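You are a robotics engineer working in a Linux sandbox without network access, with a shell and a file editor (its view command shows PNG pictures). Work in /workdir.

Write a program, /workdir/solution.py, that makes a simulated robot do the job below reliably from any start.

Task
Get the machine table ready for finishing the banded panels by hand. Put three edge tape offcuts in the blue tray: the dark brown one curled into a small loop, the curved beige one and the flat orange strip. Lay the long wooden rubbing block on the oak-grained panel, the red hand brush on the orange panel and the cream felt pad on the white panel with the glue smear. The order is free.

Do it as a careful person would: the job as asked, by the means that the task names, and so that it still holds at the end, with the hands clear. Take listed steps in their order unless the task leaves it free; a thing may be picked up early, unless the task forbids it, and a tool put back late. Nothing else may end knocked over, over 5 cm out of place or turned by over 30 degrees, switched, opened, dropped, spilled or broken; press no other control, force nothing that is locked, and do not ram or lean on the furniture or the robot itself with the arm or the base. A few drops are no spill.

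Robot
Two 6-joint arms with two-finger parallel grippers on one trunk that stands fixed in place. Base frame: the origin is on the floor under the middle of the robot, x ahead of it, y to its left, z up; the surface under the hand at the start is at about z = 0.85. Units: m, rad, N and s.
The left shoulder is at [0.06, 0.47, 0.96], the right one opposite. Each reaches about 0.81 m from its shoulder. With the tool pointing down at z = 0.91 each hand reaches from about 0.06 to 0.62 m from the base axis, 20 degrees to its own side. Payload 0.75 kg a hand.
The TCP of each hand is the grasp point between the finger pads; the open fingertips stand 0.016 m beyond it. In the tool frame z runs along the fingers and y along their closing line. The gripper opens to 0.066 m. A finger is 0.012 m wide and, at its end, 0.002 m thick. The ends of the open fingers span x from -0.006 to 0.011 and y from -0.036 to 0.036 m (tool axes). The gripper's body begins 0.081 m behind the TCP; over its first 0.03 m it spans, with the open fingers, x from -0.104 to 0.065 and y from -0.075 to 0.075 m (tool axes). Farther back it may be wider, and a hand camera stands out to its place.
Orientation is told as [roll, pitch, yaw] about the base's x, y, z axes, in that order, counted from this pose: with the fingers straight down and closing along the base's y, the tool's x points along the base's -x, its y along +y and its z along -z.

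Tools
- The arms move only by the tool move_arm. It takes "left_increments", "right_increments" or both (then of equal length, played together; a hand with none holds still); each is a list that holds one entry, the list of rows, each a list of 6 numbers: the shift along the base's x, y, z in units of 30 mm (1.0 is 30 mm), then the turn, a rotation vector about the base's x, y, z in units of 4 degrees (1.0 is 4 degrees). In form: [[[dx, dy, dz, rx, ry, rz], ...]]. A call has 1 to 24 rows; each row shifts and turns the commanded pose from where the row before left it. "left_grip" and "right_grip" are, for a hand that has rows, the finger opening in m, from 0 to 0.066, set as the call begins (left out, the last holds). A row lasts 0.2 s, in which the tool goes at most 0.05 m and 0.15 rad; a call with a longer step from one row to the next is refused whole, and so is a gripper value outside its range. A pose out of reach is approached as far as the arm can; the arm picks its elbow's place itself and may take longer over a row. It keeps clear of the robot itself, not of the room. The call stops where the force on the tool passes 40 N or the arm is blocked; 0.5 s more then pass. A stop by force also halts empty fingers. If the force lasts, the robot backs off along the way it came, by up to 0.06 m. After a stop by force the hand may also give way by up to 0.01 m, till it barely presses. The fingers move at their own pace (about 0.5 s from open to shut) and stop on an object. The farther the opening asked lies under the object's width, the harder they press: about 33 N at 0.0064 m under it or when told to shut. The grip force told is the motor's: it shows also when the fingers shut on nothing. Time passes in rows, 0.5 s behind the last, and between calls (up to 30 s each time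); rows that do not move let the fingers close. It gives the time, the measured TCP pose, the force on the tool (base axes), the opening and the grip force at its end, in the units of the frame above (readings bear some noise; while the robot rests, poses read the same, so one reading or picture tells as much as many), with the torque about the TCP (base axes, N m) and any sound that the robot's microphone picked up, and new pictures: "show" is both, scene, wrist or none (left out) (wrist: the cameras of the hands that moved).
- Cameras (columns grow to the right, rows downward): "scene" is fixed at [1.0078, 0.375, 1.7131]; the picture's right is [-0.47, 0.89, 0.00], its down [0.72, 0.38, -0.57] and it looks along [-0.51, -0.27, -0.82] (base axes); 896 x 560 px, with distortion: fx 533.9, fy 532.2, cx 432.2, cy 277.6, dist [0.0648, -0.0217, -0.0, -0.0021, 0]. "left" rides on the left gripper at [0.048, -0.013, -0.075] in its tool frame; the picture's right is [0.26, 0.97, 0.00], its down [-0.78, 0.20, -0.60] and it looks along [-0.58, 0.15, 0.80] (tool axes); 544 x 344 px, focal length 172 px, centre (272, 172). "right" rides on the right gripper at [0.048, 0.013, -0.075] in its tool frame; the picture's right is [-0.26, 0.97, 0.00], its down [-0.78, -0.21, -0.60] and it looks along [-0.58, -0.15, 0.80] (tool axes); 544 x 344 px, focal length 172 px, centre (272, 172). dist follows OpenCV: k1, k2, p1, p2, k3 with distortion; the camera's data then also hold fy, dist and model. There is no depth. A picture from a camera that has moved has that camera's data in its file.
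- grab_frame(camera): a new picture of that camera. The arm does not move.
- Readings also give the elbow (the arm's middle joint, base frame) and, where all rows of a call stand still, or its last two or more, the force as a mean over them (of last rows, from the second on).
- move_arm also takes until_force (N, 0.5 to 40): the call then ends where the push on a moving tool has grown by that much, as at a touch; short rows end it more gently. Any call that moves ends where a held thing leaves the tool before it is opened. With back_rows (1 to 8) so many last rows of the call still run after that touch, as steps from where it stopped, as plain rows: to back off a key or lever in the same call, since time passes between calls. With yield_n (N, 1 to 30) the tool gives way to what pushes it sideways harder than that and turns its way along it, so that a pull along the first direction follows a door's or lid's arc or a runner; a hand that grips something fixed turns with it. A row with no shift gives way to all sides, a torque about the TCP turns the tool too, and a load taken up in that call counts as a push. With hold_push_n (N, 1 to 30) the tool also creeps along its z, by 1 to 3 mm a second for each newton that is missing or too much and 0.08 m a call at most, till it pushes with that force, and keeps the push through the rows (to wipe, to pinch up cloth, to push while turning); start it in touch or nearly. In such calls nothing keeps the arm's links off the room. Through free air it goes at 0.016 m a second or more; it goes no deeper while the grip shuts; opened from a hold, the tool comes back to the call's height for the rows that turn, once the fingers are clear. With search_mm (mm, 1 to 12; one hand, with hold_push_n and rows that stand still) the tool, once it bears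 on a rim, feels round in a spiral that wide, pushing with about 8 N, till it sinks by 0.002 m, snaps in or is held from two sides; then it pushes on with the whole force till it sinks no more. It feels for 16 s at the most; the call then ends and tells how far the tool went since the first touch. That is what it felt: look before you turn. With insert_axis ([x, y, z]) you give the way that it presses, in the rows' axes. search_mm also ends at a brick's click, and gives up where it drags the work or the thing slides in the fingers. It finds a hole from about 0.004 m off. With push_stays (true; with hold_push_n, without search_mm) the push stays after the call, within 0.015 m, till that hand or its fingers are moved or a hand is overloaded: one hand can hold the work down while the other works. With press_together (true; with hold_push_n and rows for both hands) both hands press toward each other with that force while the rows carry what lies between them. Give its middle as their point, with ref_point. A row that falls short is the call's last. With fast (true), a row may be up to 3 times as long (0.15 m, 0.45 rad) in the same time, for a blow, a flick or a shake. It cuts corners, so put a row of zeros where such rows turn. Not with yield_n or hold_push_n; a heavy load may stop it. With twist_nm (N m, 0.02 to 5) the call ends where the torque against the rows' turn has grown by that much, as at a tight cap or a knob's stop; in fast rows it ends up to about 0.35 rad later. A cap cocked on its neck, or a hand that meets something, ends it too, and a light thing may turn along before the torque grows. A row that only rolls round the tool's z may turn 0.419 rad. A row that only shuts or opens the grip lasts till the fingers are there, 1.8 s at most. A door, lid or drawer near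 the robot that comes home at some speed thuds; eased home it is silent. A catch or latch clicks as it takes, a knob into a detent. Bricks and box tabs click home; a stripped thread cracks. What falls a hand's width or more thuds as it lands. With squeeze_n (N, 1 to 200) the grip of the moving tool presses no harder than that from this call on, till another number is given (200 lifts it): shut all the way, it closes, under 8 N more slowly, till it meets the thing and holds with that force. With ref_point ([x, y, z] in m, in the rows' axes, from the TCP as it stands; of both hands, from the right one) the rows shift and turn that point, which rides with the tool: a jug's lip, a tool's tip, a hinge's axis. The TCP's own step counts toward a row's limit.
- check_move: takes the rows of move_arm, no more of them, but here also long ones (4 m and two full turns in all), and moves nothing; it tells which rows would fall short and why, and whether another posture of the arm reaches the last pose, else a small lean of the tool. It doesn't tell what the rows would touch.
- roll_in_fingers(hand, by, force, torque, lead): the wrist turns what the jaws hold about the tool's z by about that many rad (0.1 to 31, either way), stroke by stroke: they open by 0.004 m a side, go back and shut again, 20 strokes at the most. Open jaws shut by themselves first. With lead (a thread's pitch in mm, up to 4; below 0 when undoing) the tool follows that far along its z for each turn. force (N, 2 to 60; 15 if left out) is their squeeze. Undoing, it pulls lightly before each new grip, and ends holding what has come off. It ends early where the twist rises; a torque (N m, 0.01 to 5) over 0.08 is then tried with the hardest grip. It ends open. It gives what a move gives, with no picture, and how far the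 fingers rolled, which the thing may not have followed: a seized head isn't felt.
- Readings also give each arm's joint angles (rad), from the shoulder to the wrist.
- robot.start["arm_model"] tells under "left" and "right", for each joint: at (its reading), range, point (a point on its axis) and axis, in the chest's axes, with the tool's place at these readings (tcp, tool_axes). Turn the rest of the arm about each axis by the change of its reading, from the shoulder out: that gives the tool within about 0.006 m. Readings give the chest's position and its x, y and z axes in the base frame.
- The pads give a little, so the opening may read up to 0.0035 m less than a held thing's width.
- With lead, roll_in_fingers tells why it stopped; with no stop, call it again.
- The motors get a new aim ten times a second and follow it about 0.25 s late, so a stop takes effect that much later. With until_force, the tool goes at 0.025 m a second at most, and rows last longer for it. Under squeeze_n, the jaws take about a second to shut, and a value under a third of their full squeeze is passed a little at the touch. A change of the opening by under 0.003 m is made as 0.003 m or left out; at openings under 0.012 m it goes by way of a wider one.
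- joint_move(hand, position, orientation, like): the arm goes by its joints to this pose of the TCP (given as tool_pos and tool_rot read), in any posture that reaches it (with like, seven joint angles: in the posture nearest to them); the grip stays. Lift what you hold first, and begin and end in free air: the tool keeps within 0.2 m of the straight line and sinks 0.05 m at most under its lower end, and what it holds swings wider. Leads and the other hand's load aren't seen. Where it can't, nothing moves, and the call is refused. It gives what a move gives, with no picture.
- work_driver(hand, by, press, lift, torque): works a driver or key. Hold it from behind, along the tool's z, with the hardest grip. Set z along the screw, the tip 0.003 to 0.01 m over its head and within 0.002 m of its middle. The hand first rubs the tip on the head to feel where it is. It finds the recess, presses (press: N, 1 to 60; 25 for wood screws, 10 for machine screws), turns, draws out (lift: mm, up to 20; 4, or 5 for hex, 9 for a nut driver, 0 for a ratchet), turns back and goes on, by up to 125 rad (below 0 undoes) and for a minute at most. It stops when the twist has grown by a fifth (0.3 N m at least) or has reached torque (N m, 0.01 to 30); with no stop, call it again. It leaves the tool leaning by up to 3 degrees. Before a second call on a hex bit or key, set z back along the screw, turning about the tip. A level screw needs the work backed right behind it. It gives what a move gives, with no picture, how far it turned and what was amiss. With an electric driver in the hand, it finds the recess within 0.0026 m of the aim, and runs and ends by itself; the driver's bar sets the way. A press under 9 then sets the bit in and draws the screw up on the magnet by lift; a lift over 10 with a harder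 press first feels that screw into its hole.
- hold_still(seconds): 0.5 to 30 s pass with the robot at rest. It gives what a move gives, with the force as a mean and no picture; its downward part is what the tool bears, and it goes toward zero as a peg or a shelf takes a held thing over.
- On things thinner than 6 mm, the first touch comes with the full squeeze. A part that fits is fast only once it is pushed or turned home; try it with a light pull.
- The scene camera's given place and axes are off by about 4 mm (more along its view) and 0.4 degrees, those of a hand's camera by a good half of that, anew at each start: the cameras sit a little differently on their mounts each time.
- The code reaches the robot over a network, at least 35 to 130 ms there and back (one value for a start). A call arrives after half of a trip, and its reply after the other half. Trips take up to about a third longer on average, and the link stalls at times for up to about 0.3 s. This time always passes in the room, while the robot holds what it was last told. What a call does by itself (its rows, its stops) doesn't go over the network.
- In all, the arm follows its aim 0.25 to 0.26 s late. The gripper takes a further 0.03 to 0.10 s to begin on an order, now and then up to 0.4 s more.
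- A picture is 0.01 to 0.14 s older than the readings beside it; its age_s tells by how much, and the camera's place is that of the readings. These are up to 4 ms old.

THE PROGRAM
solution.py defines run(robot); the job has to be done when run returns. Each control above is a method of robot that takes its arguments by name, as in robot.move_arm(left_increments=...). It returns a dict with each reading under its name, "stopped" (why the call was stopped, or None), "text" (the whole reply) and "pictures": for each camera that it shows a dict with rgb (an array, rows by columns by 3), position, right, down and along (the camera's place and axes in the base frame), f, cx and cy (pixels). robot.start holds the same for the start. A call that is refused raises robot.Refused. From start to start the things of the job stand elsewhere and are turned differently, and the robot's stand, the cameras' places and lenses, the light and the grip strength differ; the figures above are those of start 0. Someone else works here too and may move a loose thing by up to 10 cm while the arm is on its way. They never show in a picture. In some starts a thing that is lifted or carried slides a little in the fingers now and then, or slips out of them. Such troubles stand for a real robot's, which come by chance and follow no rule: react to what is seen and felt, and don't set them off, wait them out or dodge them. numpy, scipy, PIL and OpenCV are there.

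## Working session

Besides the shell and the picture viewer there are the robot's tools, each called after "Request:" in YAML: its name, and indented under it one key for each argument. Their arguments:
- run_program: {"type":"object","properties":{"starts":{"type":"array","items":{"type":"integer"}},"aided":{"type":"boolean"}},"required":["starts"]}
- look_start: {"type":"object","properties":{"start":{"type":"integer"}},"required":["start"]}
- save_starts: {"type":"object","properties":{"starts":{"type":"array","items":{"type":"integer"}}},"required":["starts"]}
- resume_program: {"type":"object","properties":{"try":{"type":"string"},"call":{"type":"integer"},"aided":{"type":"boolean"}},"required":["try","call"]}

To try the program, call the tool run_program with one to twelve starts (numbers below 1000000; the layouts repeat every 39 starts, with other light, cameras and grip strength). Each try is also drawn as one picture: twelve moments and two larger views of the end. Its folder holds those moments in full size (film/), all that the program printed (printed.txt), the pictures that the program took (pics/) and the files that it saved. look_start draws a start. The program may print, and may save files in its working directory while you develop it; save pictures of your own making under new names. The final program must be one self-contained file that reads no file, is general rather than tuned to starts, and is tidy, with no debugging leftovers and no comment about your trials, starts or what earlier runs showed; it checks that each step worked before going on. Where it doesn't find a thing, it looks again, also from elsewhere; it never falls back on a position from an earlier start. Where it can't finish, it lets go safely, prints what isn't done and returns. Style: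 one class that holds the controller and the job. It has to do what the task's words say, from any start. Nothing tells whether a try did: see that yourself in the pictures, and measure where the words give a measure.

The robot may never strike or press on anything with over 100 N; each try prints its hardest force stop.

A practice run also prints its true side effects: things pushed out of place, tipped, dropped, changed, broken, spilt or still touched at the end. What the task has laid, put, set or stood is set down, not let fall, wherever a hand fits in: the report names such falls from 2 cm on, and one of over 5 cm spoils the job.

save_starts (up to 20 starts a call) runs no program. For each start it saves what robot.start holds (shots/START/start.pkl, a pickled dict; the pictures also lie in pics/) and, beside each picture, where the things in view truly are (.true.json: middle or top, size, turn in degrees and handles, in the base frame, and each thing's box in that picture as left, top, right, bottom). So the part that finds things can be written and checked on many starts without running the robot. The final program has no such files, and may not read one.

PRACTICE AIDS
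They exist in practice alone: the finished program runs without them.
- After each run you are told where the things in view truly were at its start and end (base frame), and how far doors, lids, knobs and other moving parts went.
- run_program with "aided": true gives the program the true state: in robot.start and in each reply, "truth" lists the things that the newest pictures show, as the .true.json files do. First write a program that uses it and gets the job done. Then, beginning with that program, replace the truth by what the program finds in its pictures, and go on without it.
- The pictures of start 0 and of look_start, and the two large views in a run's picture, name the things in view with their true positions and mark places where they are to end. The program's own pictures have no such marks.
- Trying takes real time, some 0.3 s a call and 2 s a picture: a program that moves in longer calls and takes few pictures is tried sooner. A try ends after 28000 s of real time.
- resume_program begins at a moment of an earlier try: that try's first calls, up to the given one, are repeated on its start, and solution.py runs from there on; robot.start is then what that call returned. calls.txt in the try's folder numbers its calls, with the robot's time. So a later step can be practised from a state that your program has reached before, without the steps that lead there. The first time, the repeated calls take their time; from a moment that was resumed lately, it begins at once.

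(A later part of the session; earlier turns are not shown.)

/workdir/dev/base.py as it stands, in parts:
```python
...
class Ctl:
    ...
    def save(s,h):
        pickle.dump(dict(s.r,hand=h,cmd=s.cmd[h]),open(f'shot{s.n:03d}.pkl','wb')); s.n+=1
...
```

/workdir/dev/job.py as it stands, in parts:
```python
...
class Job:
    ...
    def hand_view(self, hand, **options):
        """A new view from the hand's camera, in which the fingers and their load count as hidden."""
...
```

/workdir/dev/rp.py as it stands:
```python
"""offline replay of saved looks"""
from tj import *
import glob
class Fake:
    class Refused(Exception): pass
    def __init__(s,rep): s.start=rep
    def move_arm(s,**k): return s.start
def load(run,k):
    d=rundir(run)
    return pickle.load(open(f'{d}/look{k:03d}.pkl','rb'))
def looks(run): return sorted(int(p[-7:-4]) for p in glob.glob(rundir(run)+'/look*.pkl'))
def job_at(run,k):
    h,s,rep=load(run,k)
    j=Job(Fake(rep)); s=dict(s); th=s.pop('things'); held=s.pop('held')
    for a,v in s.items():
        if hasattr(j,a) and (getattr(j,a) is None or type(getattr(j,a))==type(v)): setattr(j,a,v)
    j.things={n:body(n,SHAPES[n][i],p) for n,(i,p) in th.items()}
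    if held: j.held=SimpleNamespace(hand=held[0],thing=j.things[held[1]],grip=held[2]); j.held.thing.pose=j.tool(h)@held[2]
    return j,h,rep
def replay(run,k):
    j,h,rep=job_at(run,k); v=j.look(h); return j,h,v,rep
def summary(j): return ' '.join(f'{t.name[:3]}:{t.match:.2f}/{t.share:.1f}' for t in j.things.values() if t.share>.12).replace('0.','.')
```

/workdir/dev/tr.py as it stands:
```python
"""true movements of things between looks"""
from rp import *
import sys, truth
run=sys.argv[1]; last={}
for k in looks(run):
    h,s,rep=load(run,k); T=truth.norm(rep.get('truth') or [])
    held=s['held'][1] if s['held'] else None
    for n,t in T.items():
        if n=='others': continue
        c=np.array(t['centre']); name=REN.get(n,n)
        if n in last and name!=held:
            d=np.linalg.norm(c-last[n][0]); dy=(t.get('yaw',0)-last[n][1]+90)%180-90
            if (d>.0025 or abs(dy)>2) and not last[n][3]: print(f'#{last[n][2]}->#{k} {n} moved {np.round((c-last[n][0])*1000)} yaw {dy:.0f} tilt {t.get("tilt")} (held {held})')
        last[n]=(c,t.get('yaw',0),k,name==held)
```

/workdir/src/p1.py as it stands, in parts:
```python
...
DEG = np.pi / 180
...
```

```bash
cd /workdir/runs; sed -n '/PLAN strip c63/,/RECOVER c 111/p' 018_start41/log.txt | cut -c1-190; echo; grep -B12 'did not get round' 018_start42/log.txt | cut -c1-190; cd ../dev; python tr.py 18:41 | head -40
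```

```text
PLAN strip c63 cost 1.1 (0.2) right at [16.4 0.0] tilt 20 open 0.04 [('[434.1 -140.5]', 0), ('[237.9 -129.8]', 0)]
  #18 c66 r t112 z0.975 err[-2.7 -3.0 1.6][4.0 1.5 -2.3] d1.2 tra:.94/.5 oak:.96/.3 whi:.99/.3 blo:.82/.9 pad:.77/.7 str:1.00/.8
    settle x2 miss[0.4 0.4 0.5][0.0 -0.3 -0.1] F[-14.6, -13.0, 0.9]
  #19 c69 r t116 z0.883 err[-2.2 -5.6 1.0][4.1 1.9 -2.7] d2.8 tra:.97/.1 blo:.93/.8 str:1.00/1.0
    settle x1 miss[-1.4 -0.9 0.7][-0.1 0.3 -0.1] F[2.6, 2.9, 5.4]
    closed 0.0218 7.2
  #20 c74 r t123 z0.868 err[-1.7 -4.1 -0.2][3.4 2.0 -2.0] d2.0 dgrip[-2.7 0.1 -0.0][0.1 0.0 -0.7] w0.0218 tra:.90/.1 blo:.87/.3 str:1.00/.7 cur:.95/.2
      load true tilt 0 z [0.85, 0.851] | mine tilt 0 z 0.849 0.851
      overhang -183.8
  #21 c76 r t129 z0.868 err[-1.7 -4.1 -0.4][3.4 2.0 -2.0] d0.0 w0.0218 tra:.90/.1 blo:.87/.3 str:1.00/.7 cur:.95/.2
      load true tilt 0 z [0.85, 0.851] | mine tilt 0 z 0.849 0.850
      overhang -3.1
  #22 c78 r t131 z0.868 err[-1.7 -4.1 -0.1][3.4 2.0 -2.0] d0.0 w0.0218 tra:.90/.1 blo:.87/.3 str:.99/.7 cur:.95/.2
      load true tilt 0 z [0.847, 0.851] | mine tilt 0 z 0.849 0.851
      overhang 22.4
  #23 c82 r t136 z0.916 err[-2.5 -5.0 -0.1][2.8 3.1 -3.4] d1.2 oak:1.00/.2 whi:.86/.3 blo:.96/.7 str:.99/.9
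  #24 c83 scene edge 0.2260 -0.5 tra:.99/1.0 ora:.91/1.0 oak:.99/.9 whi:1.00/1.0 bru:1.00/1.0 blo:.75/1.0 pad:.93/1.0 str:.79/1.0 loo:.97/1.0 cur:.86/.9
PLAN brush c83 cost 13.5 (0.4) left at [29.0 0.0] tilt -5 open 0.06 
PLAN strip c83 cost 3.5 (1.3) right at [-24.4 -0.0] tilt 40 open 0.04 
  #25 c87 r t150 z0.976 err[-2.5 -5.0 -0.1][2.8 3.1 -3.4] d0.0 str:.43/.2
    settle x2 miss[-0.2 0.3 -0.7][0.2 0.1 -0.3] F[-10.1, -12.1, 0.7]
  #26 c90 r t154 z0.890 err[-0.5 4.1 9.3][7.3 5.8 -8.0] d13.2 str:.65/.8
    settle x1 miss[-0.9 -0.5 -1.6][-0.3 -0.0 0.3] F[8.4, 11.2, -2.1]
  #27 c92 r t156 z0.882 err[-7.4 6.0 11.3][7.8 8.2 -8.1] d7.5 str:.86/.7
    settle x1 miss[-3.0 1.1 8.5][0.8 0.8 0.9] F[0.9, 4.7, 16.8]
RECOVER c 93 None the fingers did not get round the strip
SURVEY
  #28 c99 scene edge 0.2260 -0.5 tra:.99/1.0 ora:.91/1.0 oak:1.00/.9 whi:1.00/1.0 bru:.99/1.0 blo:.76/1.0 pad:.94/1.0 str:.79/1.0 loo:.96/1.0 cur:.86/.9
  #29 c100 l t171 z1.087 err[1.0 2.1 9.0][-3.2 -3.0 1.1] d2.3 tra:.83/.6 ora:.92/.8 oak:.95/.3 bru:.96/1.0 blo:.95/.3 str:.49/.7 loo:.96/1.0 cur:.90/1.0
  #30 c101 r t172 z1.072 err[-4.2 4.6 6.7][3.8 -0.3 -2.9] d5.8 ora:.82/.4 oak:.99/.8 whi:.97/1.0 blo:.83/1.0 pad:.71/1.0 str:1.00/.7 cur:.94/.8
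  #31 c102 scene edge 0.2260 -0.5 tra:.99/1.0 ora:.91/1.0 oak:.99/.9 whi:1.00/1.0 bru:1.00/1.0 blo:.74/1.0 pad:.91/1.0 str:.86/1.0 loo:.96/1.0 cur:.86/.9
PLAN brush c102 cost 13.5 (0.4) left at [29.0 0.0] tilt -5 open 0.06 
PLAN strip c102 cost 3.6 (1.2) right at [-25.1 -0.0] tilt 35 open 0.04 
  #32 c105 r t183 z0.975 err[-6.5 3.9 6.9][3.5 0.3 -3.0] d2.4 str:1.00/.3
    settle x2 miss[-1.0 -0.7 -0.1][0.4 -0.0 -0.2] F[-9.6, -11.4, 1.6]
  #33 c108 r t187 z0.884 err[-13.0 6.6 8.9][4.4 4.3 -3.6] d7.4 str:.83/.7
    settle x1 miss[-0.2 0.7 -1.0][0.0 0.1 0.5] F[-1.8, -2.6, -4.1]
  #34 c110 r t189 z0.880 err[-14.0 6.6 7.4][4.3 4.1 -3.6] d1.7 str:.72/.8
    settle x1 miss[0.1 0.5 9.5][1.0 -0.0 -0.1] F[3.0, 0.1, 20.3]
RECOVER c 111 None the fingers did not get round the strip

  #29 c97 r t161 z0.868 err[1.9 -2.8 -2.5][0.0 -1.2 -0.9] d0.0 w0.0218 tra:.98/.2 str:.67/.6
      load true tilt 0 z [0.848, 0.851] | mine tilt 1 z 0.850 0.852
      overhang 22.3
  #30 c101 r t166 z0.916 err[1.2 -2.7 -1.5][0.1 -0.2 -0.6] d1.2 str:1.00/1.0 cur:.94/.3
  #31 c102 scene edge 0.2270 0.3 tra:.91/1.0 ora:.90/.8 oak:.91/1.0 whi:1.00/.8 bru:.88/1.0 blo:.96/1.0 pad:.84/1.0 str:.97/1.0 loo:.99/1.0 cur:1.00/.9
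PLAN strip c102 cost 3.1 (1.4) right at [24.4 0.0] tilt 40 open 0.04 
  #32 c105 r t171 z0.976 err[1.2 -2.7 -1.5][0.1 -0.2 -0.6] d0.0 str:.90/.1
    settle x1 miss[-0.1 -1.3 0.8][-0.2 -0.0 -0.1] F[2.1, 2.9, 5.1]
  #33 c107 r t175 z0.882 err[-9.1 -2.6 -1.7][-0.1 1.8 -0.5] d10.3 str:.89/.6<12>
    settle x1 miss[-0.9 0.6 -0.9][0.1 -0.1 0.3] F[-11.0, -11.3, 0.6]
  #34 c109 r t177 z0.879 err[-9.5 -2.6 -2.7][-0.2 1.5 -0.5] d1.1 str:.62/.8<13>
    settle x1 miss[0.4 0.3 8.5][0.3 0.0 -0.6] F[2.0, -0.5, 17.3]
RECOVER c 110 None the fingers did not get round the strip
#78->#79 tray moved [-5. -3.  0.] yaw 1 tilt 0 (held None)
#78->#79 arc moved [3. 3. 0.] yaw -7 tilt 0 (held None)
#112->#113 tray moved [ 0. -1.  3.] yaw 1 tilt 2 (held strip)
#112->#113 arc moved [ 0. -1.  3.] yaw 0 tilt 2 (held strip)
#113->#115 loop moved [ 0. -2.  4.] yaw 1 tilt 6 (held strip)
#113->#115 tray moved [ 0. -2.  6.] yaw 0 tilt 6 (held strip)
#113->#115 arc moved [ 0. -2.  7.] yaw 0 tilt 6 (held strip)
#115->#116 loop moved [-4. -9. -6.] yaw -1 tilt 0 (held strip)
#115->#116 tray moved [-3. -7. -9.] yaw 0 tilt 0 (held strip)
#115->#116 arc moved [ -3.  -9. -10.] yaw 1 tilt 0 (held strip)
#116->#117 arc moved [2. 4. 0.] yaw 1 tilt 0 (held strip)
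#121->#123 loop moved [-3.  0.  0.] yaw 1 tilt 0 (held strip)
#121->#123 tray moved [-3.  1.  0.] yaw 1 tilt 0 (held strip)
#123->#124 tray moved [-2. -2.  0.] yaw 0 tilt 0 (held strip)
#131->#132 loop moved [-2. -2. -1.] yaw 1 tilt 0 (held strip)
#131->#132 tray moved [-2. -2. -1.] yaw 1 tilt 0 (held strip)
#131->#132 arc moved [-2. -2. -1.] yaw 1 tilt 0 (held strip)
#132->#133 loop moved [3. 3. 0.] yaw 0 tilt 0 (held strip)
#132->#133 tray moved [4. 3. 0.] yaw -1 tilt 0 (held strip)
#132->#133 arc moved [3. 3. 0.] yaw 0 tilt 0 (held strip)
#133->#135 loop moved [2. 2. 0.] yaw -1 tilt 0 (held strip)
#133->#135 tray moved [2. 2. 0.] yaw 0 tilt 0 (held strip)
#133->#135 arc moved [3. 2. 0.] yaw -1 tilt 0 (held strip)
#135->#136 loop moved [-2.  2.  0.] yaw 1 tilt 0 (held strip)
#135->#136 tray moved [-3.  2.  0.] yaw 1 tilt 0 (held strip)
#135->#136 arc moved [-3.  2.  0.] yaw 1 tilt 0 (held strip)
#137->#139 loop moved [-1.  0.  3.] yaw 1 tilt 4 (held strip)
#137->#139 tray moved [-2.  1.  5.] yaw 1 tilt 4 (held strip)
#137->#139 arc moved [-2.  1.  6.] yaw 1 tilt 4 (held strip)
#139->#141 loop moved [-7.  0. -3.] yaw 1 tilt 0 (held None)
#139->#141 tray moved [-6.  2. -5.] yaw 1 tilt 0 (held None)
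#139->#141 arc moved [-7.  1. -6.] yaw 1 tilt 0 (held None)
```

```bash
cd /workdir/runs; python - <<'E'
from PIL import Image
ims=[Image.open(f'018_start41/fit{k:03d}.jpg') for k in (25,26,27)]+[Image.open(f'018_start42/fit{k:03d}.jpg') for k in (32,33,34)]
W,H=ims[0].size
s=Image.new('RGB',(W*3,H*2))
for i,im in enumerate(ims): s.paste(im,((i%3)*W,(i//3)*H))
s.save('/workdir/view/a.png')
E
```

```text
(no output)
```

View /workdir/view/a.png

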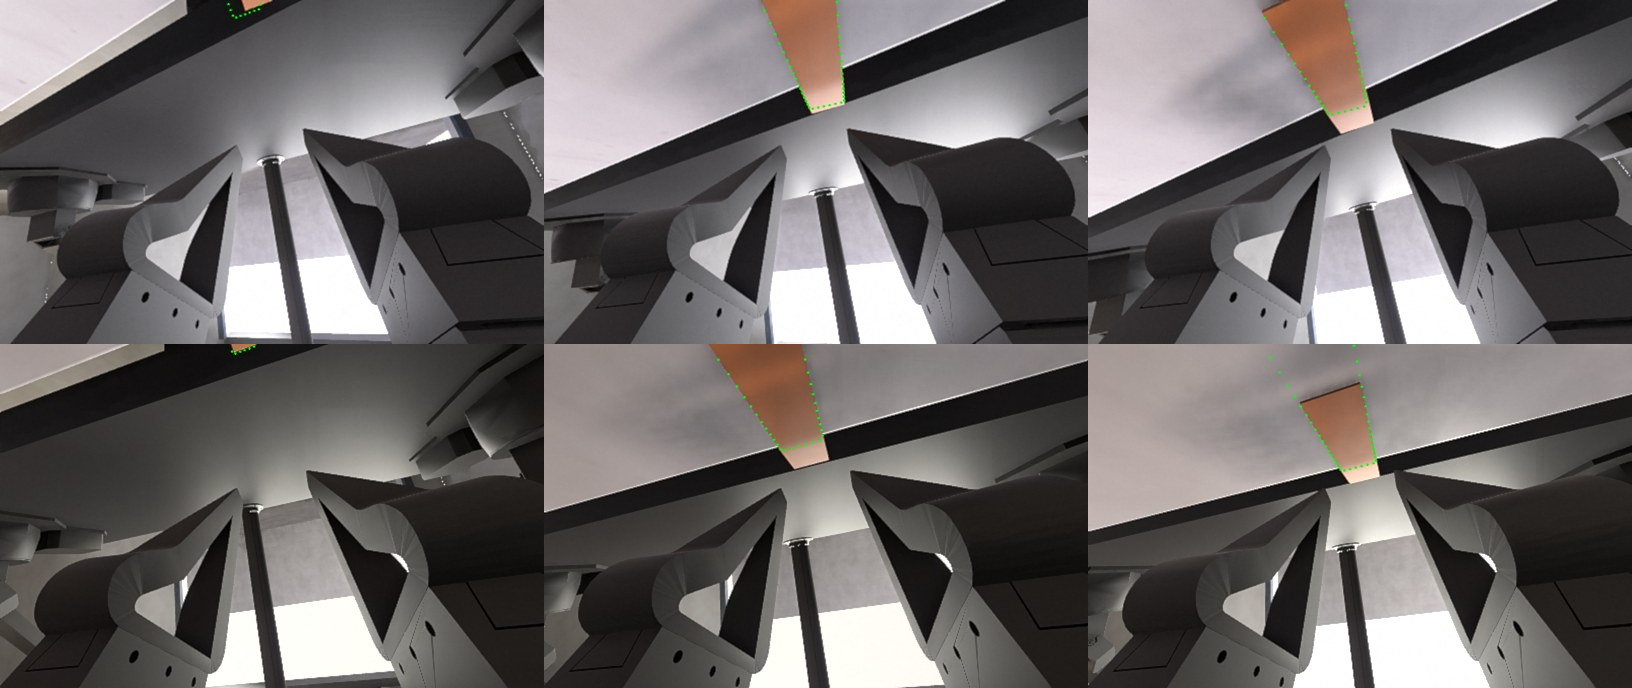

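```bash
cd /workdir/dev; export OMP_NUM_THREADS=1 OPENBLAS_NUM_THREADS=1; python - <<'E'
from rp import *
for run,k,pts in (('18:41',27,[(255,60),(262,100),(265,115),(267,125),(268,131)]),('18:42',33,[(240,60),(258,95),(262,108),(266,118)]),('18:42',34,[(255,80),(268,115),(272,130),(274,136)])):
    j,h,rep=job_at(run,k); v=j.hand_view(h)
    for x,y in pts:
        r,yl,l=v.tint[y,x]; print(run,k,(x,y),v.rgb[y,x],f'hue {np.arctan2(yl,r)/DEG:.0f} str {np.hypot(r,yl):.2f} light {l:.2f} orange {v.colours["orange"][y,x]:.2f}')
E
for s in 45 55 68 47 51; do echo $s; python tr.py 18:$s; done; grep -E 'PLAN (loop|curve|strip)' ../runs/018_start{45,55,68,47,51}/log.txt | cut -c1-130
```

```text
18:41 27 (255, 60) [160. 106.  82.] hue 38 str 0.44 light -0.60 orange 1.00
18:41 27 (262, 100) [182. 136. 116.] hue 37 str 0.30 light -0.38 orange 0.95
18:41 27 (265, 115) [235. 196. 183.] hue 36 str 0.16 light -0.03 orange 0.18
18:41 27 (267, 125) [251. 213. 199.] hue 40 str 0.15 light 0.05 orange 0.10
18:41 27 (268, 131) [138. 135. 138.] hue 154 str 0.02 light -0.42 orange 0.00
18:42 33 (240, 60) [126.  84.  62.] hue 39 str 0.43 light -0.42 orange 1.00
18:42 33 (258, 95) [153. 116.  96.] hue 39 str 0.27 light -0.11 orange 0.80
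18:42 33 (262, 108) [198. 166. 149.] hue 41 str 0.15 light 0.22 orange 0.12
18:42 33 (266, 118) [219. 183. 163.] hue 41 str 0.16 light 0.32 orange 0.15
18:42 34 (255, 80) [158. 110.  87.] hue 36 str 0.36 light -0.30 orange 1.00
18:42 34 (268, 115) [186. 146. 124.] hue 40 str 0.23 light -0.04 orange 0.55
18:42 34 (272, 130) [255. 219. 194.] hue 49 str 0.14 light 0.33 orange 0.04
18:42 34 (274, 136) [251. 228. 208.] hue 67 str 0.09 light 0.28 orange 0.00
45
#41->#42 loop moved [-2.  8.  0.] yaw 2 tilt 0 (held strip)
#41->#42 tray moved [-3. 10.  0.] yaw 2 tilt 0 (held strip)
#41->#42 arc moved [-2.  6.  0.] yaw 2 tilt 0 (held strip)
#50->#51 loop moved [-1. -4.  0.] yaw 1 tilt 0 (held strip)
#50->#51 tray moved [ 0. -6.  0.] yaw 1 tilt 0 (held strip)
#50->#51 arc moved [ 0. -5.  0.] yaw 1 tilt 0 (held strip)
#51->#52 loop moved [ 1. -1.  0.] yaw 3 tilt 2 (held None)
#51->#52 tray moved [ -3. -20.   0.] yaw 5 tilt 0 (held None)
#51->#52 arc moved [ -9. -16.   0.] yaw 1 tilt 0 (held None)
55
#30->#31 tray moved [ 0. -6.  0.] yaw -1 tilt 0 (held None)
#33->#34 arc moved [ 47. -31.   0.] yaw -5 tilt 0 (held None)
68
#37->#38 strip moved [-2. -2.  0.] yaw 0 tilt 1 (held None)
#44->#45 tray moved [-2.  7.  0.] yaw 1 tilt 0 (held None)
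#44->#45 arc moved [-2.  6.  0.] yaw 1 tilt 4 (held None)
#44->#45 strip moved [-1.  6.  0.] yaw 0 tilt 1 (held None)
47
#50->#51 tray moved [-3.  1.  0.] yaw 1 tilt 0 (held None)
#50->#51 strip moved [-3.  1.  0.] yaw 1 tilt 0 (held None)
51
#47->#48 loop moved [  3. -81.   0.] yaw 0 tilt 0 (held None)
../runs/018_start45/log.txt:PLAN strip c92 cost 9.9 (6.5) right at [16.4 0.0] tilt 20 open 0.04 [('[458.0 -229.3]', 0), ('[229.2 -
../runs/018_start45/log.txt:PLAN curve c92 cost 1.7 (0.5) right at [12.8 11.1] tilt 25 open 0.022 
../runs/018_start45/log.txt:PLAN strip c120 cost 9.9 (6.5) right at [16.4 0.0] tilt 20 open 0.04 [('[458.0 -229.3]', 0), ('[229.2 
../runs/018_start45/log.txt:PLAN loop c120 cost 2.2 (1.0) right at [-27.2 -19.6] tilt 30 open 0.022 
../runs/018_start45/log.txt:PLAN strip c149 cost 9.9 (6.5) right at [16.4 0.0] tilt 20 open 0.04 [('[458.0 -229.3]', 0), ('[229.2 
../runs/018_start45/log.txt:PLAN strip c169 cost 7.9 (0.2) right at [-26.6 0.0] tilt 20 open 0.04 
../runs/018_start55/log.txt:PLAN strip c59 cost 1.0 (0.1) right at [17.1 0.0] tilt 15 open 0.04 [('[445.7 -210.4]', 0), ('[237.1 -
../runs/018_start55/log.txt:PLAN strip c80 cost 4.2 (1.1) right at [-29.6 0.0] tilt 40 open 0.04 
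../runs/018_start55/log.txt:PLAN curve c105 cost 3.6 (0.9) right at [-14.3 10.8] tilt 35 open 0.022 
../runs/018_start55/log.txt:PLAN curve c119 cost 3.6 (0.9) right at [-14.3 10.8] tilt 35 open 0.022 
../runs/018_start55/log.txt:PLAN loop c141 cost 2.8 (1.0) left at [1.9 24.7] tilt 35 open 0.022 
../runs/018_start68/log.txt:PLAN strip c60 cost 1.4 (0.3) right at [16.4 0.0] tilt 20 open 0.04 [('[464.5 -181.9]', 0), ('[232.8 -
../runs/018_start68/log.txt:PLAN strip c80 cost 2.3 (1.1) right at [-25.9 -0.0] tilt 30 open 0.04 
../runs/018_start68/log.txt:PLAN curve c108 cost 2.5 (0.6) right at [12.8 11.1] tilt 25 open 0.022 
../runs/018_start68/log.txt:PLAN loop c135 cost 5.0 (1.5) left at [-28.6 -19.0] tilt 40 open 0.022 
../runs/018_start47/log.txt:PLAN strip c91 cost 3.9 (1.2) right at [-17.1 0.0] tilt 30 open 0.034 [('[357.0 -206.8]', -180), ('[23
../runs/018_start47/log.txt:PLAN strip c114 cost 0.4 (0.0) right at [-19.3 0.0] tilt -0 open 0.04 [('[325.7 -191.4]', -180), ('[23
../runs/018_start47/log.txt:PLAN strip c134 cost 2.4 (1.1) right at [25.9 0.0] tilt 30 open 0.04 
../runs/018_start47/log.txt:PLAN curve c158 cost 2.2 (0.5) left at [-12.8 11.1] tilt 25 open 0.022 
../runs/018_start47/log.txt:PLAN loop c188 cost 2.4 (1.2) left at [27.2 -19.6] tilt 30 open 0.022 
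../runs/018_start51/log.txt:PLAN strip c87 cost 1.8 (0.7) right at [15.6 0.0] tilt 25 open 0.034 [('[365.1 -164.4]', 0), ('[235.0 
../runs/018_start51/log.txt:PLAN strip c107 cost 2.0 (1.1) right at [-25.9 -0.0] tilt 30 open 0.04 
../runs/018_start51/log.txt:PLAN curve c133 cost 2.5 (0.6) left at [18.2 10.2] tilt -20 open 0.022 
../runs/018_start51/log.txt:PLAN loop c164 cost 1.5 (0.8) left at [14.9 -23.3] tilt 30 open 0.022 
../runs/018_start51/log.txt:PLAN loop c180 cost 1.6 (0.9) left at [26.5 -19.8] tilt 25 open 0.022 
```

```bash
cd /workdir/runs; python - <<'E'
from PIL import Image
import glob
a=Image.open('/workdir/runs/018_start55/fit000.jpg'); print(a.size)
ims=[a]+[Image.open(f'018_start55/fit{k:03d}.jpg') for k in (30,31)]+[Image.open(f'018_start68/fit{k:03d}.jpg') for k in (44,)]
s=Image.new('RGB',(1640,1032))
s.paste(a.crop((130,0,680,400)).resize((1096,797),Image.LANCZOS),(0,0))
for i,im in enumerate(ims[1:]): s.paste(im,(1096,i*344))
s.save('/workdir/view/a.png')
E
ls 018_start55/film; sed -n '/LAY strip/,/PLAN curve/p' 018_start55/log.txt | cut -c1-170
```

```text
(896, 560)
00_0s.png
01_18s.png
02_39s.png
03_60s.png
04_85s.png
05_108s.png
06_127s.png
07_152s.png
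08_191s.png
09_217s.png
10_272s.png
11_320s.png
LAY strip c 91
  #29 c95 r t156 z0.943 err[4.6 -7.0 4.4][1.3 -0.3 -0.3] d11.7 w0.0214 tra:.94/.5 ora:.94/.5 oak:.97/.2 bru:.90/1.0 str:.65/.7
      load true tilt 8 z [0.927, 0.937] | mine tilt 3 z 0.932 0.936
    settle x2 miss[0.5 -0.7 -0.3][-0.1 0.3 -0.3] F[-14.6, -12.0, 2.2]
  #30 c98 r t160 z0.886 err[0.8 -5.2 3.5][0.9 -0.2 -0.4] d4.3 w0.0214 tra:.79/.4 str:.00/.6
      load true tilt 11 z [0.868, 0.88] | mine tilt 1 z 0.874 0.876
    settle x2 miss[-0.5 0.3 -0.9][-0.2 0.1 -0.2] F[-13.6, -8.5, 4.1]
  #31 c104 r t167 z0.920 err[5.1 -5.9 3.9][1.5 -0.2 -0.2] d4.4 tra:.79/.4 ora:.86/.5 oak:.97/.2 str:1.00/1.0
    find curve near  False 
  #32 c105 scene edge 0.2250 -0.2 tra:.82/1.0 ora:.92/1.0 oak:.91/.9 whi:.82/1.0 bru:.98/1.0 blo:.88/1.0 pad:.97/1.0 str:1.00/.6 loo:.97/1.0 cur:.11/1.0
PLAN brush c105 cost 8.5 (1.6) left at [-4.9 0.0] tilt 35 open 0.06 
PLAN curve c105 cost 3.6 (0.9) right at [-14.3 10.8] tilt 35 open 0.022 
```

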